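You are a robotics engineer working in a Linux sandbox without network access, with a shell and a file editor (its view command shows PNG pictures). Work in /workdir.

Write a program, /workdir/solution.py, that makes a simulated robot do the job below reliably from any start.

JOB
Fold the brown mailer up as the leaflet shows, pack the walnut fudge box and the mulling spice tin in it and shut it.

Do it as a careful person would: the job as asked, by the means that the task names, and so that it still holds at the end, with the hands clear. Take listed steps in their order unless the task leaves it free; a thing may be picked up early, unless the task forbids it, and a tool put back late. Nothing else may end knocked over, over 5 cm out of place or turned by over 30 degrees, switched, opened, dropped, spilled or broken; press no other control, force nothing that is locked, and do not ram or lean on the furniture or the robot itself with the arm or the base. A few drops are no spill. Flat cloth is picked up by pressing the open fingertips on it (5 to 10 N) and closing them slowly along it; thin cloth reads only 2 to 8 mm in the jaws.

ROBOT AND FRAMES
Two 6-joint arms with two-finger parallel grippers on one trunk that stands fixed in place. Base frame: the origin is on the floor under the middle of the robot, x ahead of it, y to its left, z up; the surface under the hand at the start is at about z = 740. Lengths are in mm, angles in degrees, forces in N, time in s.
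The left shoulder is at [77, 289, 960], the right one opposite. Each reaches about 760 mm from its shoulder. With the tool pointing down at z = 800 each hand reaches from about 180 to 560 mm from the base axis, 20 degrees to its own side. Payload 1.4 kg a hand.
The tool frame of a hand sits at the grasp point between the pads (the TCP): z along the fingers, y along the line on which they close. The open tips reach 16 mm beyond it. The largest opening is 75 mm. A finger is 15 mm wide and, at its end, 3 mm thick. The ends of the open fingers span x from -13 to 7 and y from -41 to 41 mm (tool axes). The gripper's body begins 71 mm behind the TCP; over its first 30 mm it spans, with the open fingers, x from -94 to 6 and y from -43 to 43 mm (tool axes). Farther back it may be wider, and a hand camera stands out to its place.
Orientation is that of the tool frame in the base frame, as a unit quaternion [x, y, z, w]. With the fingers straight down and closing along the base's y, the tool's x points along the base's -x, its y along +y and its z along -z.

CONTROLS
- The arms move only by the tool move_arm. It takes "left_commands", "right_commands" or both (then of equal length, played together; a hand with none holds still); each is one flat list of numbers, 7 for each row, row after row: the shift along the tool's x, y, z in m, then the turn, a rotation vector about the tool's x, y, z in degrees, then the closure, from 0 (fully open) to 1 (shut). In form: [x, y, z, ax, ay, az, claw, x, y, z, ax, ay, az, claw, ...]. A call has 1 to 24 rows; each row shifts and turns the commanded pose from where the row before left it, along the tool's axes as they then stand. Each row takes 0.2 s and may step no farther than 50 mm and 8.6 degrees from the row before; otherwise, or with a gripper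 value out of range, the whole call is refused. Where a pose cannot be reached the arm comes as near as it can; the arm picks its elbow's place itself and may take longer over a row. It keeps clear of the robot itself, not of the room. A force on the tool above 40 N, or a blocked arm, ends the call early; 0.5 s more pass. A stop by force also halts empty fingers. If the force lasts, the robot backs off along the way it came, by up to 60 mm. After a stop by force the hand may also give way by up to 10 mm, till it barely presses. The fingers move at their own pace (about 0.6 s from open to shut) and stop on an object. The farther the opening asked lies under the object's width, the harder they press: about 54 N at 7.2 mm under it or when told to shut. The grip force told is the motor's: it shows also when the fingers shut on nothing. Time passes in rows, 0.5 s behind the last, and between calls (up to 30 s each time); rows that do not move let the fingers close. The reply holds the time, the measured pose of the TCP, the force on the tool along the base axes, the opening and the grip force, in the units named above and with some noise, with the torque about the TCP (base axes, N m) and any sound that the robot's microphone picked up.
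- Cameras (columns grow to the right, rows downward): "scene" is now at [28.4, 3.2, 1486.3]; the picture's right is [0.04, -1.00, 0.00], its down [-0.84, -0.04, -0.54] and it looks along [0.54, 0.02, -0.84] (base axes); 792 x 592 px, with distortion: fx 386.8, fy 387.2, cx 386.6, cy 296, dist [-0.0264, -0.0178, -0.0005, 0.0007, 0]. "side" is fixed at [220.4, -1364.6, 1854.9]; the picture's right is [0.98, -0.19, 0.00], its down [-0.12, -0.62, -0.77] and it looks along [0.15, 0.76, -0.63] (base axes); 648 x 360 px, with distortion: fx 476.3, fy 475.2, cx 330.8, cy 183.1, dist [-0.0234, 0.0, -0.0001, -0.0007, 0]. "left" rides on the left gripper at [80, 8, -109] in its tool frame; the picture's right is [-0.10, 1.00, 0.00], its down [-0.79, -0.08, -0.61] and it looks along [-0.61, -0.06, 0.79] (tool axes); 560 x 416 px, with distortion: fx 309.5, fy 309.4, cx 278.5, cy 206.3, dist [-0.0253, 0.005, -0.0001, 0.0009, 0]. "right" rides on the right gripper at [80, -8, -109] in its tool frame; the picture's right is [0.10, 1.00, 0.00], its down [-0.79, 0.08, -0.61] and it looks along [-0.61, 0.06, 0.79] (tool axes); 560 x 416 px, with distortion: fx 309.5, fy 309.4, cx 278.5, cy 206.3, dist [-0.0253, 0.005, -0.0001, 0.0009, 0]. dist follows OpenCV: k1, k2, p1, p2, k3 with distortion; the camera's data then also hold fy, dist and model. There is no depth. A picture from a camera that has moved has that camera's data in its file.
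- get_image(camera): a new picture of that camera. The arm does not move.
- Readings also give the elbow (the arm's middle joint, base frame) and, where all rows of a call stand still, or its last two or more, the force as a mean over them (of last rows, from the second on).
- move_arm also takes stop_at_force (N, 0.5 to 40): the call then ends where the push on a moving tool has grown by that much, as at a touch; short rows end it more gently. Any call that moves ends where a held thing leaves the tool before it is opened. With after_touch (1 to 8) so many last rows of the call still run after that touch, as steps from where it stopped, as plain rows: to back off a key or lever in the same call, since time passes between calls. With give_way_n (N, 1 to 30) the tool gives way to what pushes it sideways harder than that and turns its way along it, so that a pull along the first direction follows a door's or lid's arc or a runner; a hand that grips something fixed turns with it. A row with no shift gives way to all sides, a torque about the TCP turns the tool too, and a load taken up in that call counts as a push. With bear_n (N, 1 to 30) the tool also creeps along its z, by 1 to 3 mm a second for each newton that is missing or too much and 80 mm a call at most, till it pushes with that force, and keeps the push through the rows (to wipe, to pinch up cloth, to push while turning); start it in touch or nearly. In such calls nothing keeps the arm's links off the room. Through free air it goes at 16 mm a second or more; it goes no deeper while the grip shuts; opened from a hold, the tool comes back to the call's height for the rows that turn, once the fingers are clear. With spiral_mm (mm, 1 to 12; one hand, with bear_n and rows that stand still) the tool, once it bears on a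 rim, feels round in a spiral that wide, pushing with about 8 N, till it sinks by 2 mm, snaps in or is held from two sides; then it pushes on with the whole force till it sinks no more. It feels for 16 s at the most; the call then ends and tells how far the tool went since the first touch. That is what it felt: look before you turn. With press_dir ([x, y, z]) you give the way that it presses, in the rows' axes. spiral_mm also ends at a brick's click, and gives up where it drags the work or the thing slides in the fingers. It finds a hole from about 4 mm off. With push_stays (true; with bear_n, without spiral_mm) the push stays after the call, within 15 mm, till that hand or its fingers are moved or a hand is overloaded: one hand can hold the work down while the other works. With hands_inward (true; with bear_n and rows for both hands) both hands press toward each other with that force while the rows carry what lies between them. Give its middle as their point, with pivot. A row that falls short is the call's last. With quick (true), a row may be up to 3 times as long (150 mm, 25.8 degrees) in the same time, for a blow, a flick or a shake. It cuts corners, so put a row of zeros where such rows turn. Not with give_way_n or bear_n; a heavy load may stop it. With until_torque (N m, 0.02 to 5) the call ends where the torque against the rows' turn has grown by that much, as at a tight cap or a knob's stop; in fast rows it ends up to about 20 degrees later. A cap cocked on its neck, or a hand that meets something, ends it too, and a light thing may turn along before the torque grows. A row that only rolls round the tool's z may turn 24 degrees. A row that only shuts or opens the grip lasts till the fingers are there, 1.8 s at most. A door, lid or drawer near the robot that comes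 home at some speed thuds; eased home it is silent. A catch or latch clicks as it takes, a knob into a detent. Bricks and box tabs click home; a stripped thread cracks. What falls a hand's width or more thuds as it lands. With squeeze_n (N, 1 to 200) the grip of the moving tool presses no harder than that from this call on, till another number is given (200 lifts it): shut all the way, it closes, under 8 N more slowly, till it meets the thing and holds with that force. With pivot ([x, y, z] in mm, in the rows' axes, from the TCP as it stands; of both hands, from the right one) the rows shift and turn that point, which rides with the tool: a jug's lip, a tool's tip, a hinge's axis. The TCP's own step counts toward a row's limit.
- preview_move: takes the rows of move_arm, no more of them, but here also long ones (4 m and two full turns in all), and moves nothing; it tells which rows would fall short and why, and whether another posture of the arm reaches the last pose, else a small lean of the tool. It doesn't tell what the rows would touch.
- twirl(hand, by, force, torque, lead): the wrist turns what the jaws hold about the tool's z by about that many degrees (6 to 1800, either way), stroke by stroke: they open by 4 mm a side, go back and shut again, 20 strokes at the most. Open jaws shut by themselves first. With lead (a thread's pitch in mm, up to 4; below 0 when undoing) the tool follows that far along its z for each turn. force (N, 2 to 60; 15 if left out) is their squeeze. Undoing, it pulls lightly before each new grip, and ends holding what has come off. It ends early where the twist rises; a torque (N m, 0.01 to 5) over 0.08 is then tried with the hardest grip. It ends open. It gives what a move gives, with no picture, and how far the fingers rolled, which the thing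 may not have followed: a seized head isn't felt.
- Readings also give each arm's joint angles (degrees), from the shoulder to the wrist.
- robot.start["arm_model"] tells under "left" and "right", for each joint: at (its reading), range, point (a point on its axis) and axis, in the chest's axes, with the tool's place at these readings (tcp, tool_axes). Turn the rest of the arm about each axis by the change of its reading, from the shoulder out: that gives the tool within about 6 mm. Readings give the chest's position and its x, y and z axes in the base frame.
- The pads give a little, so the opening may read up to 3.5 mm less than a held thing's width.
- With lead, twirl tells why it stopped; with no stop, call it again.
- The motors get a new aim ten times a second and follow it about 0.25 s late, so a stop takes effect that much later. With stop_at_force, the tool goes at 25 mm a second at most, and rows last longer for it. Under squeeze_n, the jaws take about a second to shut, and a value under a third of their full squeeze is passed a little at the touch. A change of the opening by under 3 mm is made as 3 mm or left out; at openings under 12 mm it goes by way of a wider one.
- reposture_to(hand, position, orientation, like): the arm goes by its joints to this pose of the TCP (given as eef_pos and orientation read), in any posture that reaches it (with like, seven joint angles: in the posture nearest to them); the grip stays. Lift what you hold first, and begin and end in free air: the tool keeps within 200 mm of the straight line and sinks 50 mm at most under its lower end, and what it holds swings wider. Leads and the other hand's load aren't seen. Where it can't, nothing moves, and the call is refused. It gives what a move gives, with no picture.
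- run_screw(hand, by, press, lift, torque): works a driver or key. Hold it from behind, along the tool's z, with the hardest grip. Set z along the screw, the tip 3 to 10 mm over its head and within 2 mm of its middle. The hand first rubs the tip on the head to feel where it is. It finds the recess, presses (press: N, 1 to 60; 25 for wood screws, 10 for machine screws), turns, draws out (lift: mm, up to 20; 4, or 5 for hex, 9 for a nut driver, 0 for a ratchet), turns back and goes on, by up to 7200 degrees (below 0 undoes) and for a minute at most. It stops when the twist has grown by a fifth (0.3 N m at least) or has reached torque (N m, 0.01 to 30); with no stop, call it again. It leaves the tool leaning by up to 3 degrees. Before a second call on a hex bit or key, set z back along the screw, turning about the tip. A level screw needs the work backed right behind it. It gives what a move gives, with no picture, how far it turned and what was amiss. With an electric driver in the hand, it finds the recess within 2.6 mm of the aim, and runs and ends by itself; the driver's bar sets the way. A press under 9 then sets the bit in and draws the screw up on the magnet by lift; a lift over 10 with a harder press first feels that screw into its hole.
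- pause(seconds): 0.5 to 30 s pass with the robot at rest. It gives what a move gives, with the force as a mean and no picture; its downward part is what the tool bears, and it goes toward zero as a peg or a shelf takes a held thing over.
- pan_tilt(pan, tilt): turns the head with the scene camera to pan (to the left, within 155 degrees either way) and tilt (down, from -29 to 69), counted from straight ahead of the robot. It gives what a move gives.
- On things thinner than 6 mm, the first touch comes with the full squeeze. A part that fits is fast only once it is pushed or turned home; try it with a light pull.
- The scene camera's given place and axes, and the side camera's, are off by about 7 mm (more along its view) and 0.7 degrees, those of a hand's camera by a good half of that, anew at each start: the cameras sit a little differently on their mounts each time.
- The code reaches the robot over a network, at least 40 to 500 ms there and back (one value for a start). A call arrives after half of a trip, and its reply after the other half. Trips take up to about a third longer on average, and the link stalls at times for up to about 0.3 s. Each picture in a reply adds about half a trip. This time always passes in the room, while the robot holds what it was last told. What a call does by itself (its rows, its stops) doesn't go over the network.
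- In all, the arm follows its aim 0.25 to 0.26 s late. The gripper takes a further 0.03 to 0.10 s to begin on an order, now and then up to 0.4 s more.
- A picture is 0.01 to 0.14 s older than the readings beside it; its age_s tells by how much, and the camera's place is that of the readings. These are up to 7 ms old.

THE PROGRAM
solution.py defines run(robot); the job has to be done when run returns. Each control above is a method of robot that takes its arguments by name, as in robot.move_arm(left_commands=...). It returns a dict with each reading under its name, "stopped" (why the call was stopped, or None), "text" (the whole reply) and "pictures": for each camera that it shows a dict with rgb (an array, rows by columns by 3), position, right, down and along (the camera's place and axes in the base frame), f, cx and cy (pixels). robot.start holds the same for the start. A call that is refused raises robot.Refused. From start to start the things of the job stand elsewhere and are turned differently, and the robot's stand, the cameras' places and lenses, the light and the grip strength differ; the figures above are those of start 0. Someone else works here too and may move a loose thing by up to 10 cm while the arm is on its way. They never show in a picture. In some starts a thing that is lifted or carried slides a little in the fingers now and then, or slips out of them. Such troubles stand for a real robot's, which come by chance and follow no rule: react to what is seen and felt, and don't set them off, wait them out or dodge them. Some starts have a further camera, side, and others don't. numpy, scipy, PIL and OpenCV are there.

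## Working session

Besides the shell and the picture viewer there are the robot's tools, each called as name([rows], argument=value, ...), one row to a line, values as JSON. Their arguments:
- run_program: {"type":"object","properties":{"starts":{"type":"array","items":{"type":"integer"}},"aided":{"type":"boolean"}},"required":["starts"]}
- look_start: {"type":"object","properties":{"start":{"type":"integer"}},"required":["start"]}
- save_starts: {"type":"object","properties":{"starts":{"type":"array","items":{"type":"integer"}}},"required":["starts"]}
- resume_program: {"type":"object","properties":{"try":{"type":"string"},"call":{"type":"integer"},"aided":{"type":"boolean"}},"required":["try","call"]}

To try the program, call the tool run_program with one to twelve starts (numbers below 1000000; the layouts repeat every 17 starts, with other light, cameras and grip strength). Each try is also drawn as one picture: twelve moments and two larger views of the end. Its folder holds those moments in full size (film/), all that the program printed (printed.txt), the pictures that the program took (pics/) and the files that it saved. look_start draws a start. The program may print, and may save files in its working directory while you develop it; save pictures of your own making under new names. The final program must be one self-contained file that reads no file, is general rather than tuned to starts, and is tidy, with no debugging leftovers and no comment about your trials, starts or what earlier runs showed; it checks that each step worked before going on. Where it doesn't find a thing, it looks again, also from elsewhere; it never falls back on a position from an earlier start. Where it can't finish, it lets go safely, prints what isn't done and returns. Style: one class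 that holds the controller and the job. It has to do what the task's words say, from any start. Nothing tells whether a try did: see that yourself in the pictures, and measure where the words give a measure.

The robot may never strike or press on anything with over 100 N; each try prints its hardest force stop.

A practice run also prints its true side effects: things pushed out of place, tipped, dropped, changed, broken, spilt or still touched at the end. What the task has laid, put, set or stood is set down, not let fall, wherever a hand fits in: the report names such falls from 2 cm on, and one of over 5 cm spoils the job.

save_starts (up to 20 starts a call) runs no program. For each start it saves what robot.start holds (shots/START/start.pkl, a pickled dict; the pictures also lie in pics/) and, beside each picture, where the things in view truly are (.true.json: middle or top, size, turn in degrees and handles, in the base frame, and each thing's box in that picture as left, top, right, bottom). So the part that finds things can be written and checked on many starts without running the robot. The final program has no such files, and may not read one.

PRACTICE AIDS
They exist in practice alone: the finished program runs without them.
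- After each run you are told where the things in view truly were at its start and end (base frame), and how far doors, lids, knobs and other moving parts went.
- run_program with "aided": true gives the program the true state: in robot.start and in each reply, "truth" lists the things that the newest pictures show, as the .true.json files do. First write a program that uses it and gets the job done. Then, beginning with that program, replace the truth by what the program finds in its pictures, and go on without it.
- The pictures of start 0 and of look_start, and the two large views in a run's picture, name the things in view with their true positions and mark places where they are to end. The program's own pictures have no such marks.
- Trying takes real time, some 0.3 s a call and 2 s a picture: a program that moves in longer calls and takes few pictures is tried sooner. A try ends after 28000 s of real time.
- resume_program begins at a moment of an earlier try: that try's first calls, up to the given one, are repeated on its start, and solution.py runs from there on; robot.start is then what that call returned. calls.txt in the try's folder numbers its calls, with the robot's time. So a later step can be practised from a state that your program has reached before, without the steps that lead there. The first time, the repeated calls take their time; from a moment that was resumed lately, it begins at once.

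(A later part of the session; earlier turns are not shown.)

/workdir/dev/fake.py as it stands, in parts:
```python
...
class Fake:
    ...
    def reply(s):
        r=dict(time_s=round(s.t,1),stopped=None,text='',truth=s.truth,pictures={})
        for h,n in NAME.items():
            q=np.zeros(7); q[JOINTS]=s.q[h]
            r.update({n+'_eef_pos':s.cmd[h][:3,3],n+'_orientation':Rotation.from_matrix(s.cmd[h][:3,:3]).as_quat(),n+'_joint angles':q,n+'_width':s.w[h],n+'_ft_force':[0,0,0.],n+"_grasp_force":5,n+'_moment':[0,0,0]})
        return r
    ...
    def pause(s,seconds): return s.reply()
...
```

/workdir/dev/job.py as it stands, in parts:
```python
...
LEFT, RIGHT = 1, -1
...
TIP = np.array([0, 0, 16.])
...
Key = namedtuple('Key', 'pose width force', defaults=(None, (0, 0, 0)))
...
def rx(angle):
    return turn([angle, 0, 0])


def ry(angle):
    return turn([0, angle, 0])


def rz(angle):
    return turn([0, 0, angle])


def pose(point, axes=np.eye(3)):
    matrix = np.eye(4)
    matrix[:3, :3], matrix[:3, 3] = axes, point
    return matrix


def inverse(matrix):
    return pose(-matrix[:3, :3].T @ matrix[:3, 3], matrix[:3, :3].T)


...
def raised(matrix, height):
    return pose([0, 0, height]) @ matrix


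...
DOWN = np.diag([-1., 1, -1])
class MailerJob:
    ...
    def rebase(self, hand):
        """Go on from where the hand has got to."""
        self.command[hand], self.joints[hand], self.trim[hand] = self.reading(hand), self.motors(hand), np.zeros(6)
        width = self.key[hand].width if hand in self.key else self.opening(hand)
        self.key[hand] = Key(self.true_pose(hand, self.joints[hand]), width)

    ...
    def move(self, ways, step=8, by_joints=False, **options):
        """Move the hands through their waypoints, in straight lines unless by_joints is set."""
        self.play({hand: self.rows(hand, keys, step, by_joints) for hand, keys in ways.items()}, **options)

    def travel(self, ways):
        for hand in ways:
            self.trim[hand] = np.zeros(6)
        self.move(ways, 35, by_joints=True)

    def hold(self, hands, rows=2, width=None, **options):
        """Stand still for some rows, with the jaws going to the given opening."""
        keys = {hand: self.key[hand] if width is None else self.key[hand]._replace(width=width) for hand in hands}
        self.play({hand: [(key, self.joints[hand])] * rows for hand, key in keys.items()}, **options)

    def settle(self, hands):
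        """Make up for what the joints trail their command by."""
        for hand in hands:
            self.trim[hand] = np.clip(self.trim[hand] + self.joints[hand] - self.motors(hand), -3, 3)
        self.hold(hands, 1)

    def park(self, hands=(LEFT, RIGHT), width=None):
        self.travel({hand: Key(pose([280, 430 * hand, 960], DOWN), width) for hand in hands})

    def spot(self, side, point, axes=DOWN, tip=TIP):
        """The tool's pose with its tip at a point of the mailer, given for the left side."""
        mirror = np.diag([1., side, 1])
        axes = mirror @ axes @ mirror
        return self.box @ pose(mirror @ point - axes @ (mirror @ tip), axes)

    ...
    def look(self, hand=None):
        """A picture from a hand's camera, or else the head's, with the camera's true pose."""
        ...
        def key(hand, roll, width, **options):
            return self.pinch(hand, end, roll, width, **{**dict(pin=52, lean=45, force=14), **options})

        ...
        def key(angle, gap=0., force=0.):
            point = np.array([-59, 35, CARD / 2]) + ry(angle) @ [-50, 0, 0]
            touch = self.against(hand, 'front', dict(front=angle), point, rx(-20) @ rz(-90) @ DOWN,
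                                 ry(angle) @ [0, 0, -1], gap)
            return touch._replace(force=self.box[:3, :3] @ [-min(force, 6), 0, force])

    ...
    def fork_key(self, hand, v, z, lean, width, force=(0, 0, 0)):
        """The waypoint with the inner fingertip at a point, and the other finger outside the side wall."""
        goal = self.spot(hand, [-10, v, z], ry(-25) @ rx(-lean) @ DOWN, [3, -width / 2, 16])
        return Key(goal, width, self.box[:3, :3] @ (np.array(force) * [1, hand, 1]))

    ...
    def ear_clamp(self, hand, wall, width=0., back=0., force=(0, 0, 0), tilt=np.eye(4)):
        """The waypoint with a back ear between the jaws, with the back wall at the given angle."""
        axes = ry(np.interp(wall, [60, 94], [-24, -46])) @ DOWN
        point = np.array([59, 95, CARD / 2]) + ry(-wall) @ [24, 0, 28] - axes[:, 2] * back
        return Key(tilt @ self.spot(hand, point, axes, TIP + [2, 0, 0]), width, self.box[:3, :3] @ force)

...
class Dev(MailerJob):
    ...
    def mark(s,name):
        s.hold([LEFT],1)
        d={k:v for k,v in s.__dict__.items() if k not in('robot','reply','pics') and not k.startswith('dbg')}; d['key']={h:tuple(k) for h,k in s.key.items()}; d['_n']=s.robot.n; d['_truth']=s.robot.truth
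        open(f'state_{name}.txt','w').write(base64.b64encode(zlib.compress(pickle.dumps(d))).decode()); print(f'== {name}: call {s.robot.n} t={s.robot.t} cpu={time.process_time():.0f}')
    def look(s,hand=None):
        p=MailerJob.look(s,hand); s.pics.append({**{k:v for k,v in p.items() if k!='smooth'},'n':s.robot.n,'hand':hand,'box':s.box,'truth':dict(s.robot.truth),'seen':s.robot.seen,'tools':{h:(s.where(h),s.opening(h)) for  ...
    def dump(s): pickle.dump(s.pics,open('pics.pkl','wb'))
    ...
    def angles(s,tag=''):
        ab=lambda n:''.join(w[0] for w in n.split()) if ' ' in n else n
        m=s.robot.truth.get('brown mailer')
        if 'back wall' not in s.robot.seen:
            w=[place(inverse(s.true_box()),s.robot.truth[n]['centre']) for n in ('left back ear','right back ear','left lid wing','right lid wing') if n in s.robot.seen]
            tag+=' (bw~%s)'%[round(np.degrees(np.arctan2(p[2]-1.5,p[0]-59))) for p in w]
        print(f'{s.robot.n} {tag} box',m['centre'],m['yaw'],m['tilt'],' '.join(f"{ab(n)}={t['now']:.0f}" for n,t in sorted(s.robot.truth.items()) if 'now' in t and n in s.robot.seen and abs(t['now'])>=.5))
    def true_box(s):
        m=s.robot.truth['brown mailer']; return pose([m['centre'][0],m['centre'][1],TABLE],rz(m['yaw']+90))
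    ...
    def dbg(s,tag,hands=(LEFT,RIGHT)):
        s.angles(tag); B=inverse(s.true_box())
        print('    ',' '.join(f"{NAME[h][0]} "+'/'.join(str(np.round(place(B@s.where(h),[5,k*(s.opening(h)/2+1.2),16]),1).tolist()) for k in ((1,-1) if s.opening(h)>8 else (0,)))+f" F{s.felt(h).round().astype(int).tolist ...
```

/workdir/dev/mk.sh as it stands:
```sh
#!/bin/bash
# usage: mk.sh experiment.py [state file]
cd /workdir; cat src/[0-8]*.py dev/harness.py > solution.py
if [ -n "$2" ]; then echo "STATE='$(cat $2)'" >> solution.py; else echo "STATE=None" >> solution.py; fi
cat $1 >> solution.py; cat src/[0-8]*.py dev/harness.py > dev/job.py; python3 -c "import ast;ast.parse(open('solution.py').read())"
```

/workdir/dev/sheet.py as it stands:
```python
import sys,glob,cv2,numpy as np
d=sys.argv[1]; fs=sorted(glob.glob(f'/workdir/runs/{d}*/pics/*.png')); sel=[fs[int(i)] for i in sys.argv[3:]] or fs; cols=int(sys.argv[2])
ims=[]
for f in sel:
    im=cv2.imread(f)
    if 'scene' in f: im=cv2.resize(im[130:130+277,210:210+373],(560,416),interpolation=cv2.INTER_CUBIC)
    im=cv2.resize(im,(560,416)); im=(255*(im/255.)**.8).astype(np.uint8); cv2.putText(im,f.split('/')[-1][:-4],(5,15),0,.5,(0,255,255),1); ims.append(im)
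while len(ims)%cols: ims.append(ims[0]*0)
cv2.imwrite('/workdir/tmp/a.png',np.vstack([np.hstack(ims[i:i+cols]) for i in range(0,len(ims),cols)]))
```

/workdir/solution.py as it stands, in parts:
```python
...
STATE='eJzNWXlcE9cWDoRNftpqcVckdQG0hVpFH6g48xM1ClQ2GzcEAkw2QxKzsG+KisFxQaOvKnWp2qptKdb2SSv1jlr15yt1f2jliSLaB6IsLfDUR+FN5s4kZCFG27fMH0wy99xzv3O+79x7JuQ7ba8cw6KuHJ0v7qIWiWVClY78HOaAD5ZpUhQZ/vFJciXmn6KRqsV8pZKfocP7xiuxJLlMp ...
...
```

resume_program(try="036_start9", call=112, aided=true)

```text
start 9: the program ran to its end; ended at 445 s after 92 calls; force stops 0; side effects: gift box left back ear is still touched; gift box right side is still touched; gift box right inner is still touched; picture: runs/042_start9/film.png
truly, at the start (base frame, mm): brown mailer middle [405.0, -68.0, 741.0], turned -94.0 degrees; walnut fudge box middle [436.0, 265.0, 750.0], turned -119.0 degrees; brown mailer inside top [409.0, -68.0, 743.0], turned -94.0 degrees; mulling spice tin middle [462.0, -382.0, 749.0], turned -77.0 degrees; brown mailer right outer wall middle [396.0, -198.0, 741.0], turned to -0.0 degrees (shut 90.0, open 0.0); brown mailer right front ear middle [307.0, -183.0, 741.0], turned to -0.0 degrees (shut 90.0, open 0.0); brown mailer right wall top middle [393.0, -233.0, 741.0], turned to 0.0 degrees (shut 90.0, open 0.0); brown mailer right inner wall middle [391.0, -267.0, 741.0], turned to 0.0 degrees (shut 90.0, open 0.0); brown mailer front wall middle [315.0, -62.0, 741.0], turned to 0.0 degrees (shut 90.0, open 0.0); brown mailer right back ear middle [485.0, -195.0, 741.0], turned to 0.0 degrees (shut 90.0, open 0.0); brown mailer back wall middle [495.0, -74.0, 741.0], turned to -0.0 degrees (shut 90.0, open 0.0); brown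 mailer right lid wing middle [577.0, -191.0, 741.0], turned to 0.0 degrees (shut 90.0, open 0.0); brown mailer left front ear middle [324.0, 59.0, 741.0], turned to -0.0 degrees (shut 90.0, open 0.0); brown mailer left outer wall middle [414.0, 61.0, 741.0], turned to -0.0 degrees (shut 90.0, open 0.0); brown mailer lid middle [584.0, -81.0, 741.0], turned to -0.0 degrees (shut 90.0, open 0.0); brown mailer left back ear middle [502.0, 47.0, 741.0], turned to 0.0 degrees (shut 90.0, open 0.0)
truly, at the end (base frame, mm): brown mailer middle [391.0, 10.0, 741.0], turned -94.0 degrees; walnut fudge box middle [363.0, 387.0, 750.0], turned -180.0 degrees; brown mailer inside top [395.0, 10.0, 743.0], turned -94.0 degrees; mulling spice tin middle [361.0, -391.0, 749.0], turned 0.0 degrees; brown mailer right inner wall middle [384.0, -76.0, 776.0], turned to 94.7 degrees (shut 90.0, open 0.0); brown mailer right outer wall middle [383.0, -88.0, 773.0], turned to 90.0 degrees (shut 90.0, open 0.0); brown mailer left back ear middle [434.0, 100.0, 774.0], turned to 95.0 degrees (shut 90.0, open 0.0); brown mailer right wall top middle [384.0, -84.0, 805.0], turned to 75.3 degrees (shut 90.0, open 0.0); brown mailer right back ear middle [420.0, -87.0, 774.0], turned to 89.6 degrees (shut 90.0, open 0.0); brown mailer right front ear middle [347.0, -82.0, 774.0], turned to 89.6 degrees (shut 90.0, open 0.0); brown mailer left outer wall middle [400.0, 140.0, 742.0], turned to 0.5 degrees (shut 90.0, open 0.0); brown mailer left front ear middle [362.0, 109.0, 774.0], turned to 87.6 degrees (shut 90.0, open 0.0); brown mailer left wall top middle [403.0, 175.0, 742.0], turned to 1.0 degrees (shut 90.0, open 0.0); brown mailer back wall middle [453.0, 5.0, 773.0], turned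 to 83.8 degrees (shut 90.0, open 0.0); brown mailer left lid wing middle [474.0, 114.0, 861.0], turned to -5.9 degrees (shut 90.0, open 0.0); brown mailer right lid wing middle [457.0, -105.0, 862.0], turned to -3.8 degrees (shut 90.0, open 0.0)
truly, parts that move: brown mailer right outer wall turns from 90 (shut) to 0 (open) degrees: -0 at the start, -1.8 to 92.1 on the way, 90 at the end; brown mailer right front ear turns from 90 (shut) to 0 (open) degrees: -0 at the start, -9.8 to 150.2 on the way, 89.6 at the end; brown mailer right wall top turns from 90 (shut) to 0 (open) degrees: 0 at the start, 0 to 83.2 on the way, 75.3 at the end; brown mailer right inner wall turns from 90 (shut) to 0 (open) degrees: 0 at the start, 0 to 94.7 on the way, 94.7 at the end; brown mailer front wall turns from 90 (shut) to 0 (open) degrees: 0 at the start, 0 to 141 on the way, 83.5 at the end; brown mailer right back ear turns from 90 (shut) to 0 (open) degrees: 0 at the start, -1 to 159 on the way, 89.6 at the end; brown mailer back wall turns from 90 (shut) to 0 (open) degrees: -0 at the start, -0 to 133.1 on the way, 83.8 at the end; brown mailer right lid wing turns from 90 (shut) to 0 (open) degrees: 0 at the start, -23.6 to 0 on the way, -3.8 at the end
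  l [34.2,94.0,23.8] F[-7,0,21] w2 g36
== prop: call 181 t=412.7 cpu=2
184 tilt box [403.0, -4.0, 747.0] -84.0 2 bw=78 fw=84 lbe=83 lfe=88 llw=-6 low=2 lwt=1 riw=0 row=-0 rwt=0
     l [34.1,99.5,27.4] F[2,-1,0] w2 g37 r [-42.7,-232.8,8.9] F[0,1,0] w0 g0
186 under box [411.0, 13.0, 742.0] -86.0 0 bw=82 fw=84 lbe=91 lfe=88 llw=-6 low=1 lwt=1 riw=1 row=3 rwt=1
     l [31.6,89.6,23.7] F[0,3,10] w2 g37 r [-42.3,-228.3,2.2] F[-1,-9,5] w0 g0
187 side box [410.0, 15.0, 741.0] -87.0 0 bw=82 lbe=92 lfe=88 llw=-6 low=1 lwt=1 rbe=89 rfe=87 riw=4 row=75 rwt=5
     r [-32.1,-119.2,84.0] F[1,-1,0] w0 g0
== up: call 188 t=426.4 cpu=2
189 fork box [409.0, 15.0, 742.0] -88.0 0 bw=82 lbe=92 lfe=88 llw=-6 low=1 lwt=1 rbe=89 rfe=88 riw=4 rlw=-11 row=84 rwt=5
     r [-26.0,-104.3,93.1]/[-18.1,-123.2,75.0] F[3,-1,-1] w25 g0
190 fork box [403.0, 17.0, 741.0] -91.0 0 bw=83 lbe=95 lfe=88 llw=-6 low=0 lwt=1 rbe=91 rfe=91 riw=8 rlw=-11 row=90 rwt=10
     r [-14.2,-88.8,93.2]/[1.7,-122.0,60.6] F[-3,-3,3] w47 g0
191 fork box [384.0, 32.0, 741.0] -103.0 0 bw=83 lbe=106 lfe=88 llw=-6 lwt=1 rbe=106 rfe=106 riw=9 rlw=-12 row=92 rwt=14
     r [22.7,-89.4,81.1]/[50.4,-127.7,42.2] F[-2,-6,4] w59 g0
192 fork box [384.0, 32.0, 741.0] -103.0 0 bw=83 lbe=106 lfe=88 llw=-6 lwt=1 rbe=106 rfe=107 riw=9 rlw=-13 row=92 rwt=46
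     r [23.5,-81.9,74.9]/[49.2,-122.1,41.4] F[-3,-4,7] w56 g0
  [193] stopped in row 3 (right hand): the held thing left the tool; the commanded pose is now the measured one
  [194] stopped in row 1 (right hand): the held thing left the tool; the commanded pose is now the measured one
195 fork box [386.0, 28.0, 742.0] -100.0 0 bw=83 lbe=103 lfe=88 llw=-6 lwt=1 rbe=89 rfe=89 riw=33 rlw=-12 row=89 rwt=81
     r [24.9,-75.6,59.0]/[40.7,-114.0,39.5] F[0,1,7] w44 g1
  [196] stopped in row 3 (right hand): the held thing left the tool; the commanded pose is now the measured one
197 fork box [391.0, 13.0, 741.0] -94.0 0 bw=84 lbe=96 lfe=88 llw=-6 low=0 lwt=1 rbe=89 rfe=89 riw=83 rlw=-4 row=89 rwt=83
     r [3.9,-81.2,31.9]/[10.1,-113.1,25.6] F[5,4,1] w31 g2
198 fork box [391.0, 10.0, 741.0] -94.0 0 bw=84 lbe=95 lfe=88 llw=-6 low=0 lwt=1 rbe=89 rfe=89 riw=87 rlw=-4 row=89 rwt=81
     r [1.9,-84.1,26.8]/[4.7,-104.0,25.1] F[-2,1,10] w18 g20
200 shut box [391.0, 10.0, 741.0] -94.0 0 bw=84 lbe=95 lfe=88 llw=-6 low=0 lwt=1 rbe=90 rfe=90 riw=94 rlw=-4 row=90 rwt=76
     l [30.7,88.7,22.7] F[0,0,10] w2 g30 r [1.8,-84.6,26.4]/[3.6,-103.1,25.4] F[-1,0,14] w16 g28
== rolled: call 204 t=444.7 cpu=2
```

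```bash
cd /workdir; cut -c1-210 runs/042_start9/printed.txt | sed -n 5,62p; python3 dev/sheet.py 042 3
```

```text
120 top box [397.0, -29.0, 741.0] -96.0 0 bw=65 fw=55 lbe=10 lfe=0 lwt=1 rfe=1 riw=0 rwt=1
     l [-61.3,84.9,6.3]/[-103.9,84.5,44.2] F[-1,1,15] w55 g16 r [-103.5,-84.6,44.4]/[-60.7,-85.2,6.7] F[4,-3,17] w55 g16
121 regrip box [397.0, -29.0, 741.0] -96.0 0 bw=65 fw=56 lbe=10 lfe=0 lwt=1 rfe=1 riw=0 rwt=1
     l [-47.7,113.1,3.9]/[-99.5,113.7,3.7] F[0,0,13] w49 g0 r [-103.2,-84.6,44.5]/[-61.2,-84.9,7.3] F[0,-1,15] w54 g16
122 regrip box [397.0, -29.0, 742.0] -96.0 0 bw=65 fw=46 lbe=10 lfe=5 lwt=1 rfe=5 riw=0 rwt=1
     l [-54.3,112.5,3.7]/[-100.2,113.1,4.1] F[-2,0,15] w44 g1 r [-100.0,-114.2,4.0]/[-53.5,-113.1,3.6] F[0,0,12] w44 g0
123 over box [397.0, -29.0, 742.0] -96.0 0 bw=65 fw=131 lbe=10 lfe=-5 lwt=1 rfe=-4 riw=0 rwt=1
     l [-58.7,114.7,6.6] F[-6,-4,10] w8 g0 r [-57.0,-115.8,6.6] F[0,3,11] w7 g0
124 loose box [397.0, -29.0, 743.0] -96.0 1 bw=65 fw=131 lbe=10 lfe=-6 low=1 lwt=1 rfe=-3 riw=0 row=-1 rwt=1
     l [-58.5,114.7,6.8] F[1,-2,11] w8 g0 r [-103.8,-115.6,53.9]/[-51.9,-115.2,9.5] F[2,0,-1] w66 g0
127 press box [398.0, -28.0, 742.0] -95.0 0 bw=65 fw=140 lbe=10 lfe=-13 lwt=1 rfe=-5 rwt=1
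     l [-53.6,114.8,3.0]/[-60.8,114.6,10.9] F[3,-4,9] w8 g5 r [-20.8,-41.0,34.8] F[-6,1,26] w0 g0
128 dwelt box [398.0, -28.0, 742.0] -95.0 0 bw=65 fw=141 lbe=10 lfe=-14 lwt=1 rfe=-10 rwt=1
     l [-53.6,114.8,3.0]/[-60.8,114.6,10.9] F[3,-4,9] w8 g5 r [-20.8,-41.0,34.8] F[-6,1,26] w0 g0
  [129] stopped in row 5 (left hand): the held thing left the tool; the commanded pose is now the measured one
131 off box [399.0, -28.0, 742.0] -96.0 0 bw=65 fw=131 lbe=10 lfe=-5 llw=-6 lwt=1 rfe=-1 row=0
     l [-58.5,113.8,6.0] F[3,-1,14] w7 g0 r [-63.7,-40.9,120.1] F[-1,-1,-2] w0 g0
132 loose box [399.0, -27.0, 741.0] -97.0 0 bw=65 fw=84 lbe=10 lfe=1 lwt=1 rfe=-1 rlw=-11
     l [-56.0,114.3,5.4]/[-108.6,114.1,49.3] F[1,0,0] w66 g0 r [-62.7,-42.6,120.4] F[1,0,0] w0 g0
134 parked box [399.0, -26.0, 742.0] -97.0 0 bw=65 fw=84 lfe=1 rfe=-1 riw=0 rlw=-11 rwt=1
== walls: call 135 t=300.5 cpu=1
143 steady box [400.0, -3.0, 741.0] -91.0 0 bw=65 fw=87 lbe=10 lfe=1 rfe=-1 riw=0 rlw=-11 rwt=1
     r [-58.8,-46.6,20.7] F[0,-1,13] w2 g31
145 ear box [400.0, -2.0, 741.0] -91.0 0 bw=64 fw=87 lbe=153 lfe=1 llw=-6 lwt=1 rfe=-1 rwt=1
     l [42.1,64.6,18.9] F[-2,2,2] w0 g45
147 loose box [400.0, -2.0, 741.0] -91.0 0 bw=64 fw=87 lbe=86 lfe=1 llw=-6 lwt=1 rfe=-1 rwt=1
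     l [34.2,180.0,65.0] F[0,0,-3] w0 g46
149 ear box [400.0, -2.0, 741.0] -91.0 0 bw=64 fw=87 lbe=86 lfe=156 lwt=1 rfe=-1 riw=0 rwt=1
     l [-44.2,66.7,14.8] F[3,1,-2] w0 g45
151 loose box [400.0, -2.0, 741.0] -91.0 0 bw=64 fw=87 lbe=86 lfe=88 lwt=1 rfe=-1 riw=0 rwt=1
     l [-39.9,177.9,58.9] F[0,-1,-1] w0 g45
155 free box [400.0, -1.0, 741.0] -90.0 0 bw=64 fw=84 lbe=86 lfe=88 rfe=-1 riw=0 rlw=-11 rwt=1
161 steady box [399.0, 0.0, 742.0] -90.0 0 bw=64 fw=87 lbe=86 lfe=88 lwt=1 rfe=-1 riw=0 rwt=1
     l [-58.2,46.7,21.2] F[0,-1,9] w2 g31
163 ear box [399.0, 0.0, 741.0] -90.0 0 bw=59 fw=86 lbe=86 lfe=88 lwt=1 rbe=158 rfe=-1 rlw=-11 rwt=1
     r [47.4,-61.2,23.0] F[-3,-1,1] w0 g0
165 loose box [399.0, 0.0, 742.0] -90.0 0 bw=59 fw=86 lbe=86 lfe=88 lwt=1 rbe=89 rfe=-1 riw=0 rlw=-11 rwt=1
     r [40.4,-176.4,68.6] F[0,0,-1] w0 g0
167 ear box [399.0, 0.0, 742.0] -90.0 0 bw=59 fw=86 lbe=86 lfe=88 lwt=1 rbe=89 rfe=150 riw=0 rwt=1
     r [-38.8,-63.3,20.8] F[2,-1,-1] w0 g0
169 loose box [399.0, 0.0, 742.0] -90.0 0 bw=59 fw=86 lbe=86 lfe=88 lwt=1 rbe=89 rfe=84 riw=0 rwt=1
     r [-33.4,-174.4,65.2] F[1,0,-2] w0 g0
173 free box [399.0, 0.0, 741.0] -90.0 0 bw=59 fw=84 lbe=86 lfe=88 llw=-6 lwt=1 rbe=89 rfe=84
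== ears: call 174 t=397.5 cpu=2
179 clamped box [399.0, -1.0, 742.0] -90.0 0 bw=59 fw=84 lbe=89 lfe=88 llw=-6 lwt=1 rbe=89 rfe=84
     l [41.4,95.7,33.3] F[0,0,1] w2 g36
180 propped box [400.0, -1.0, 742.0] -89.0 0 bw=81 fw=84 lbe=89 lfe=88 llw=-6 lwt=1 rbe=89 rfe=84
     l [34.2,94.0,23.8] F[-7,0,21] w2 g36
== prop: call 181 t=412.7 cpu=2
184 tilt box [403.0, -4.0, 747.0] -84.0 2 bw=78 fw=84 lbe=83 lfe=88 llw=-6 low=2 lwt=1 riw=0 row=-0 rwt=0
     l [34.1,99.5,27.4] F[2,-1,0] w2 g37 r [-42.7,-232.8,8.9] F[0,1,0] w0 g0
186 under box [411.0, 13.0, 742.0] -86.0 0 bw=82 fw=84 lbe=91 lfe=88 llw=-6 low=1 lwt=1 riw=1 row=3 rwt=1
     l [31.6,89.6,23.7] F[0,3,10] w2 g37 r [-42.3,-228.3,2.2] F[-1,-9,5] w0 g0
187 side box [410.0, 15.0, 741.0] -87.0 0 bw=82 lbe=92 lfe=88 llw=-6 low=1 lwt=1 rbe=89 rfe=87 riw=4 row=75 rwt=5
     r [-32.1,-119.2,84.0] F[1,-1,0] w0 g0
== up: call 188 t=426.4 cpu=2
189 fork box [409.0, 15.0, 742.0] -88.0 0 bw=82 lbe=92 lfe=88 llw=-6 low=1 lwt=1 rbe=89 rfe=88 riw=4 rlw=-11 row=84 rwt=5
     r [-26.0,-104.3,93.1]/[-18.1,-123.2,75.0] F[3,-1,-1] w25 g0
```

View /workdir/tmp/a.png

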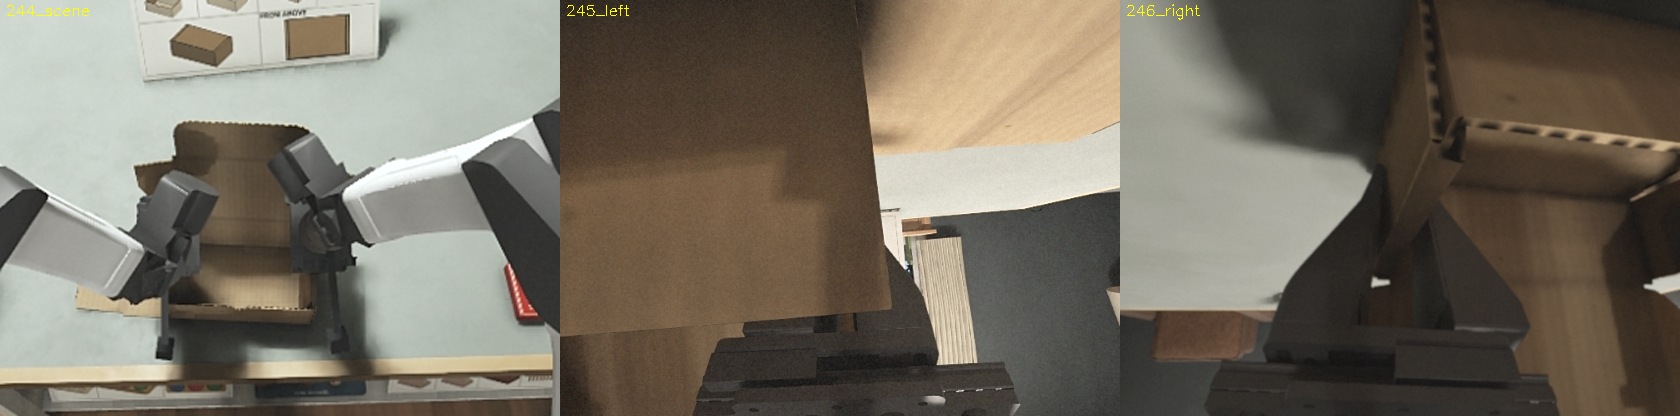

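```bash
cd /workdir
cat > dev/e22.py <<'E'
def run(robot):
    j=Dev(robot,STATE); h=RIGHT; j.box=j.true_box()
    j.rebase(h); j.hold([h],3,0,squeeze_n=200); j.dbg('full',[h]); j.robot.pause(seconds=2); j.dbg('later',[h])
    j.hold([h],3,30); j.dbg('open',[h])
    for u,z in ((0,12),(-25,12),(20,12)):
        K=j.fork_key(h,80,z,0,28); K=K._replace(pose=j.box@pose([u+10,0,0])@inverse(j.box)@K.pose)
        j.move({h:K},5); j.settle([h]); j.hold([h],3,0); j.dbg('shut',[h]); j.hold([h],3,28); j.dbg('open',[h])
    j.move({h:raised(j.key[h].pose,80)},15); j.look(h); j.dbg('off',[h]); j.dump()
E
dev/mk.sh dev/e22.py runs/042_start9/state_rolled.txt; python3 dev/fake.py 9 | tail -1
```

```text
     r [18.2,-78.8,91.1]/[18.2,-109.2,91.1] F[0,0,0] w28 g5
```

resume_program(try="042_start9", call=204, aided=true)

```text
start 9: the program ran to its end; ended at 469 s after 17 calls; force stops 0; side effects: gift box left back ear is still touched; picture: runs/043_start9/film.png
truly, at the start (base frame, mm): brown mailer middle [405.0, -68.0, 741.0], turned -94.0 degrees; walnut fudge box middle [436.0, 265.0, 750.0], turned -119.0 degrees; brown mailer inside top [409.0, -68.0, 743.0], turned -94.0 degrees; mulling spice tin middle [462.0, -382.0, 749.0], turned -77.0 degrees; brown mailer right outer wall middle [396.0, -198.0, 741.0], turned to -0.0 degrees (shut 90.0, open 0.0); brown mailer right front ear middle [307.0, -183.0, 741.0], turned to -0.0 degrees (shut 90.0, open 0.0); brown mailer right wall top middle [393.0, -233.0, 741.0], turned to 0.0 degrees (shut 90.0, open 0.0); brown mailer right inner wall middle [391.0, -267.0, 741.0], turned to 0.0 degrees (shut 90.0, open 0.0); brown mailer front wall middle [315.0, -62.0, 741.0], turned to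 0.0 degrees (shut 90.0, open 0.0); brown mailer right back ear middle [485.0, -195.0, 741.0], turned to 0.0 degrees (shut 90.0, open 0.0); brown mailer back wall middle [495.0, -74.0, 741.0], turned to -0.0 degrees (shut 90.0, open 0.0); brown mailer right lid wing middle [577.0, -191.0, 741.0], turned to 0.0 degrees (shut 90.0, open 0.0); brown mailer left front ear middle [324.0, 59.0, 741.0], turned to -0.0 degrees (shut 90.0, open 0.0); brown mailer left outer wall middle [414.0, 61.0, 741.0], turned to -0.0 degrees (shut 90.0, open 0.0); brown mailer lid middle [584.0, -81.0, 741.0], turned to -0.0 degrees (shut 90.0, open 0.0); brown mailer left back ear middle [502.0, 47.0, 741.0], turned to 0.0 degrees (shut 90.0, open 0.0)
truly, at the end (base frame, mm): brown mailer middle [394.0, 5.0, 742.0], turned -92.0 degrees; walnut fudge box middle [363.0, 387.0, 750.0], turned -180.0 degrees; brown mailer inside top [398.0, 4.0, 743.0], turned -92.0 degrees; mulling spice tin middle [361.0, -391.0, 749.0], turned 0.0 degrees; brown mailer left back ear middle [433.0, 97.0, 774.0], turned to 92.0 degrees (shut 90.0, open 0.0); brown mailer right wall top middle [391.0, -91.0, 805.0], turned to 74.6 degrees (shut 90.0, open 0.0); brown mailer left outer wall middle [398.0, 134.0, 742.0], turned to 0.4 degrees (shut 90.0, open 0.0); brown mailer left front ear middle [361.0, 102.0, 775.0], turned to 87.5 degrees (shut 90.0, open 0.0); brown mailer right inner wall middle [391.0, -87.0, 775.0], turned to 104.6 degrees (shut 90.0, open 0.0); brown mailer right lid wing middle [465.0, -108.0, 862.0], turned to -3.7 degrees (shut 90.0, open 0.0); brown mailer right outer wall middle [391.0, -94.0, 773.0], turned to 89.7 degrees (shut 90.0, open 0.0); brown mailer left wall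 top middle [400.0, 169.0, 742.0], turned to 1.0 degrees (shut 90.0, open 0.0); brown mailer right front ear middle [355.0, -89.0, 775.0], turned to 89.5 degrees (shut 90.0, open 0.0); brown mailer back wall middle [456.0, 3.0, 773.0], turned to 84.4 degrees (shut 90.0, open 0.0); brown mailer left lid wing middle [473.0, 112.0, 862.0], turned to -5.9 degrees (shut 90.0, open 0.0); brown mailer lid middle [467.0, 2.0, 861.0], turned to -1.6 degrees (shut 90.0, open 0.0)
truly, parts that move: brown mailer right outer wall turns from 90 (shut) to 0 (open) degrees: -0 at the start, -0.6 to 92.1 on the way, 89.7 at the end; brown mailer right front ear turns from 90 (shut) to 0 (open) degrees: -0 at the start, -9.8 to 150.2 on the way, 89.5 at the end; brown mailer right wall top turns from 90 (shut) to 0 (open) degrees: 0 at the start, 0 to 83.2 on the way, 74.6 at the end; brown mailer right inner wall turns from 90 (shut) to 0 (open) degrees: 0 at the start, 0 to 108.8 on the way, 104.6 at the end; brown mailer front wall turns from 90 (shut) to 0 (open) degrees: 0 at the start, 0 to 141 on the way, 83.3 at the end; brown mailer right back ear turns from 90 (shut) to 0 (open) degrees: 0 at the start, -0.2 to 159 on the way, 89.5 at the end; brown mailer back wall turns from 90 (shut) to 0 (open) degrees: -0 at the start, -0 to 84.4 on the way, 84.4 at the end; brown mailer right lid wing turns from 90 (shut) to 0 (open) degrees: 0 at the start, -12.6 to 0 on the way, -3.7 at the end
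205 full box [392.0, 8.0, 741.0] -93.0 0 bw=84 lbe=94 lfe=88 llw=-6 low=0 lwt=1 rbe=90 rfe=90 riw=109 rlw=-4 row=90 rwt=71
     r [3.7,-91.3,26.2]/[4.2,-102.9,25.8] F[0,6,13] w9 g59
206 later box [392.0, 8.0, 741.0] -93.0 0 bw=84 lbe=94 lfe=88 llw=-6 low=0 lwt=1 rbe=90 rfe=90 riw=109 rlw=-4 row=90 rwt=71
     r [3.7,-91.3,26.2]/[4.2,-102.9,25.8] F[0,6,13] w9 g59
207 open box [392.0, 8.0, 741.0] -93.0 0 bw=84 lbe=94 lfe=88 llw=-6 lwt=1 rbe=90 rfe=90 riw=108 row=90 rwt=73
     r [-4.8,-89.6,19.8]/[-2.0,-122.2,20.3] F[1,1,0] w30 g1
210 shut box [393.0, 4.0, 742.0] -93.0 0 bw=84 fw=84 lbe=93 lfe=88 llw=-6 lwt=1 rbe=90 rfe=90 riw=105 row=90 rwt=76
     r [-9.2,-89.4,7.5]/[-9.4,-100.4,7.9] F[-1,0,0] w9 g59
211 open box [393.0, 4.0, 742.0] -93.0 0 bw=84 fw=84 lbe=92 lfe=88 llw=-6 lwt=1 rbe=90 rfe=90 riw=104 row=90 rwt=75
     r [-13.3,-83.8,6.1]/[-13.7,-113.6,7.4] F[0,1,-1] w28 g0
214 shut box [392.0, 5.0, 742.0] -93.0 0 bw=84 fw=83 lbe=93 lfe=88 llw=-6 lwt=1 rbe=90 rfe=90 riw=105 row=90 rwt=75
     r [-34.3,-87.8,9.9]/[-34.5,-98.8,10.1] F[0,-1,1] w9 g58
215 open box [392.0, 5.0, 742.0] -93.0 0 bw=84 fw=83 lbe=93 lfe=88 llw=-6 lwt=1 rbe=90 rfe=90 riw=105 row=90 rwt=75
     r [-32.6,-76.9,10.5]/[-33.0,-106.8,11.0] F[-1,0,0] w28 g0
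218 shut box [394.0, 5.0, 742.0] -92.0 0 bw=84 lbe=92 lfe=88 llw=-6 lwt=1 rbe=90 rfe=90 riw=105 row=90 rwt=75
     r [7.8,-88.8,9.8]/[7.6,-99.8,10.1] F[0,-1,1] w9 g59
219 open box [394.0, 5.0, 742.0] -92.0 0 bw=84 lbe=92 lfe=88 llw=-6 lwt=1 rbe=90 rfe=90 riw=105 row=90 rwt=75
     r [7.8,-78.8,9.5]/[7.1,-108.7,10.1] F[2,1,0] w28 g0
221 off box [394.0, 5.0, 742.0] -92.0 0 bw=84 lbe=92 lfe=88 llw=-6 lwt=1 rbe=90 rfe=90 riw=105 rlw=-4 row=90 rwt=75
     r [11.4,-69.4,89.3]/[10.6,-99.2,89.8] F[3,1,-1] w28 g0
```

```bash
cd /workdir; cat > dev/e22.py <<'E'
def run(robot):
    j=Dev(robot,STATE); h=RIGHT; j.box=j.true_box()
    j.rebase(h); j.hold([h],3,0,squeeze_n=200); j.dbg('full',[h]); print(j.reply['text'], [k for k in j.reply])
    j.hold([h],3,30); j.move({h:raised(j.key[h].pose,70)},15); j.angles('open')
    j.move({LEFT:j.ear_clamp(LEFT,100,force=(0,0,16))},3); j.dbg('prop'); j.box=j.true_box()
    A=rx(-10)@rz(-90)@DOWN; P=lambda z,f=0:Key(j.spot(h,[-15,93,z],A,TIP+[2,0,0]),0,(0,0,f))
    j.travel({h:[P(95),P(75)]}); j.settle([h])
    for f in (10,20,30):
        j.move({h:[P(68,f/2),P(66,f)]},3); j.dbg('press',[h])
    j.move({h:[P(68),P(90)]},10); j.dbg('off',[h])
    j.move({LEFT:j.ear_clamp(LEFT,88)},3); j.hold([LEFT],3,30); j.move({LEFT:j.ear_clamp(LEFT,88,30,80)},20); j.park(); j.look(); j.angles('free'); j.mark('side1'); j.dump()
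E
dev/mk.sh dev/e22.py runs/042_start9/state_rolled.txt; python3 dev/fake.py 9 | tail -1
```

```text
== side1: call 220 t=25.9 cpu=1
```

resume_program(try="042_start9", call=204, aided=true)

```text
start 9: the program ran to its end; ended at 471 s after 16 calls; force stops 0; side effects: none; picture: runs/044_start9/film.png
truly, at the start (base frame, mm): brown mailer middle [405.0, -68.0, 741.0], turned -94.0 degrees; walnut fudge box middle [436.0, 265.0, 750.0], turned -119.0 degrees; brown mailer inside top [409.0, -68.0, 743.0], turned -94.0 degrees; mulling spice tin middle [462.0, -382.0, 749.0], turned -77.0 degrees; brown mailer right outer wall middle [396.0, -198.0, 741.0], turned to -0.0 degrees (shut 90.0, open 0.0); brown mailer right front ear middle [307.0, -183.0, 741.0], turned to -0.0 degrees (shut 90.0, open 0.0); brown mailer right wall top middle [393.0, -233.0, 741.0], turned to 0.0 degrees (shut 90.0, open 0.0); brown mailer right inner wall middle [391.0, -267.0, 741.0], turned to 0.0 degrees (shut 90.0, open 0.0); brown mailer front wall middle [315.0, -62.0, 741.0], turned to 0.0 degrees (shut 90.0, open 0.0); brown mailer right back ear middle [485.0, -195.0, 741.0], turned to 0.0 degrees (shut 90.0, open 0.0); brown mailer back wall middle [495.0, -74.0, 741.0], turned to -0.0 degrees (shut 90.0, open 0.0); brown mailer right lid wing middle [577.0, -191.0, 741.0], turned to 0.0 degrees (shut 90.0, open 0.0); brown mailer left front ear middle [324.0, 59.0, 741.0], turned to -0.0 degrees (shut 90.0, open 0.0); brown mailer left outer wall middle [414.0, 61.0, 741.0], turned to -0.0 degrees (shut 90.0, open 0.0); brown mailer lid middle [584.0, -81.0, 741.0], turned to -0.0 degrees (shut 90.0, open 0.0); brown mailer left back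 ear middle [502.0, 47.0, 741.0], turned to 0.0 degrees (shut 90.0, open 0.0)
truly, at the end (base frame, mm): brown mailer middle [396.0, 0.0, 741.0], turned -90.0 degrees; walnut fudge box middle [363.0, 387.0, 750.0], turned -180.0 degrees; brown mailer inside top [400.0, 0.0, 743.0], turned -90.0 degrees; mulling spice tin middle [361.0, -391.0, 749.0], turned 0.0 degrees; brown mailer left inner wall middle [397.0, 199.0, 743.0], turned to 0.1 degrees (shut 90.0, open 0.0); brown mailer left wall top middle [397.0, 165.0, 742.0], turned to 1.0 degrees (shut 90.0, open 0.0); brown mailer right wall top middle [394.0, -139.0, 793.0], turned to 46.3 degrees (shut 90.0, open 0.0); brown mailer left outer wall middle [397.0, 130.0, 742.0], turned to 0.6 degrees (shut 90.0, open 0.0); brown mailer left front ear middle [360.0, 97.0, 774.0], turned to 86.7 degrees (shut 90.0, open 0.0); brown mailer right inner wall middle [395.0, -110.0, 809.0], turned to 60.6 degrees (shut 90.0, open 0.0); brown mailer left lid wing middle [490.0, 110.0, 858.0], turned to -5.9 degrees (shut 90.0, open 0.0); brown mailer right outer wall middle [395.0, -119.0, 766.0], turned to 49.5 degrees (shut 90.0, open 0.0); brown mailer right lid wing middle [487.0, -111.0, 858.0], turned to -3.7 degrees (shut 90.0, open 0.0); brown mailer right front ear middle [359.0, -97.0, 774.0], turned to 83.9 degrees (shut 90.0, open 0.0); brown mailer left back ear middle [438.0, 97.0, 777.0], turned to 86.0 degrees (shut 90.0, open 0.0); brown mailer right back ear middle [436.0, -96.0, 777.0], turned to 88.8 degrees (shut 90.0, open 0.0)
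truly, parts that move: brown mailer right outer wall turns from 90 (shut) to 0 (open) degrees: -0 at the start, -0 to 90 on the way, 49.5 at the end; brown mailer right front ear turns from 90 (shut) to 0 (open) degrees: -0 at the start, -0 to 89.6 on the way, 83.9 at the end; brown mailer right wall top turns from 90 (shut) to 0 (open) degrees: 0 at the start, 0 to 75.3 on the way, 46.3 at the end; brown mailer right inner wall turns from 90 (shut) to 0 (open) degrees: 0 at the start, 0 to 109.4 on the way, 60.6 at the end; brown mailer front wall turns from 90 (shut) to 0 (open) degrees: 0 at the start, 0 to 84.2 on the way, 84.2 at the end; brown mailer right back ear turns from 90 (shut) to 0 (open) degrees: 0 at the start, 0 to 88.8 on the way, 88.8 at the end; brown mailer back wall turns from 90 (shut) to 0 (open) degrees: -0 at the start, -0 to 88 on the way, 75.3 at the end; brown mailer right lid wing turns from 90 (shut) to 0 (open) degrees: 0 at the start, -3.8 to 0 on the way, -3.7 at the end
] F[0,6,13] w9 g59
time_s: 445.9
left_eef_pos: [413.0, 89.7, 781.2]
left_orientation: [0.003, 0.919, -0.011, 0.393]
left_ft_force: [-0.9, 0.2, 11.6]
left_mean force: [-1.62, 0.61, 11.83]
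left_moment: [-0.03, -0.33, 0.04]
left_width: 2.3
left_grasp_force: 30.5
left_joint angles: [38.1, 28.1, 0.0, 131.4, -19.7, 115.2, 28.2]
left_elbow: [174.1, 211.1, 1192.9]
right_eef_pos: [388.4, -82.4, 786.0]
right_orientation: [0.014, 0.971, 0.024, 0.236]
right_ft_force: [-0.1, 6.2, 12.8]
right_mean force: [-0.55, 3.71, 12.48]
right_moment: [-0.62, 0.25, -0.76]
right_width: 9.2
right_grasp_force: 59.2
right_joint angles: [35.7, 28.0, 0.0, 118.7, 9.3, 103.6, 34.4]
right_elbow: [177.2, -215.9, 1192.9]
right joints allow a turn about the tool's z of: [90.0, -60.0]
chest position: [-0.4, 0.2, 960.0]
chest axes: [[1.0, 0.0, 0.0004], [0.0, 1.0, -0.0002], [-0.0004, 0.0002, 1.0]]
head pan, tilt: [-2.3, 60.5] ['stopped', 'text', 'time_s', 'left_eef_pos', 'left_orientation', 'left_ft_force', 'left_mean force', 'left_moment', 'left_width', 'left_grasp_force', 'left_joint angles', 'left_elbow', 'right_eef_pos', 'right_orientation', 'right_ft_force', 'right_mean force', 'right_moment', 'right_width', 'right_grasp_force', 'right_joint angles', 'right_elbow', "right joints allow a turn about the tool's z of", 'chest position', 'chest axes', 'head pan, tilt', 'truth', 'pictures']
207 open box [396.0, 2.0, 742.0] -91.0 0 bw=84 lbe=91 lfe=88 llw=-6 low=1 lwt=1 rfe=84 riw=61 rlw=-4 row=51 rwt=46
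208 prop box [396.0, 2.0, 742.0] -91.0 1 bw=88 lbe=86 lfe=88 llw=-6 low=1 lwt=1 rfe=84 riw=61 rlw=-4 row=51 rwt=46
     l [28.1,95.5,20.2] F[2,-2,12] w2 g30 r [-17.8,-86.0,85.0]/[-15.8,-118.5,86.8] F[-1,0,-1] w30 g0
211 press box [396.0, 2.0, 741.0] -91.0 0 bw=88 lbe=86 lfe=87 llw=-6 low=1 lwt=1 rfe=84 riw=68 rlw=-4 row=49 rwt=50
     r [-19.2,-101.4,66.2] F[1,2,12] w0 g46
212 press box [396.0, 2.0, 741.0] -91.0 0 bw=88 lbe=86 lfe=87 llw=-6 low=1 lwt=1 rfe=85 riw=69 rlw=-4 row=50 rwt=49
     r [-18.5,-101.8,66.0] F[2,2,20] w0 g45
213 press box [396.0, 2.0, 741.0] -91.0 0 bw=88 lbe=86 lfe=87 llw=-6 low=1 lwt=1 rfe=85 riw=71 rlw=-4 row=50 rwt=47
     r [-20.4,-102.3,64.1] F[2,1,28] w0 g45
214 off box [396.0, 2.0, 742.0] -91.0 0 bw=88 lbe=86 lfe=87 llw=-6 low=1 lwt=1 rfe=84 riw=61 rlw=-4 row=50 rwt=46
     r [-18.5,-99.7,87.7] F[0,0,-2] w0 g45
219 free (bw~[116, 73, 75]) box [396.0, 0.0, 741.0] -90.0 0 lbe=86 lfe=87 llw=-6 low=1 lwt=1 rfe=84 riw=61 rlw=-4 row=50 rwt=46
== side1: call 220 t=471.0 cpu=0
```

```bash
cd /workdir
cat > dev/e22.py <<'E'
def run(robot):
    j=Dev(robot,STATE); h=RIGHT; j.box=j.true_box()
    j.rebase(h); j.hold([h],3,0,squeeze_n=200); j.dbg('full',[h])
    j.move({LEFT:j.ear_clamp(LEFT,98,force=(0,0,16))},3); j.dbg('prop'); j.box=j.true_box()
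    P=lambda z,w,f=0,p=48,u=28:Key(j.spot(h,[u,94.5,z],ry(-p)@DOWN),w,(0,0,f))
    j.hold([h],2,13); j.move({h:P(24,13)},6); j.settle([h]); j.dbg('pitched',[h]); j.hold([h],3,0); j.dbg('shut',[h]); j.hold([h],2,13); j.dbg('eased',[h])
    for z,f in ((20,0),(16,0),(12,0),(9,5),(9,15),(9,25),(9,32)):
        j.move({h:P(z,13,f)},3); j.dbg('press',[h])
    j.look(h); j.move({h:[P(12,13),P(20,26)]},5); j.dbg('open',[h]); j.move({h:P(90,26)},15); j.dbg('off',[h])
    j.move({LEFT:j.ear_clamp(LEFT,88)},3); j.hold([LEFT],3,30); j.move({LEFT:j.ear_clamp(LEFT,88,30,80)},20); j.park(); j.look(); j.angles('free'); j.mark('side1'); j.dump()
E
dev/mk.sh dev/e22.py runs/042_start9/state_rolled.txt; python3 dev/fake.py 9 | tail -1
```

```text
== side1: call 227 t=28.5 cpu=1
```

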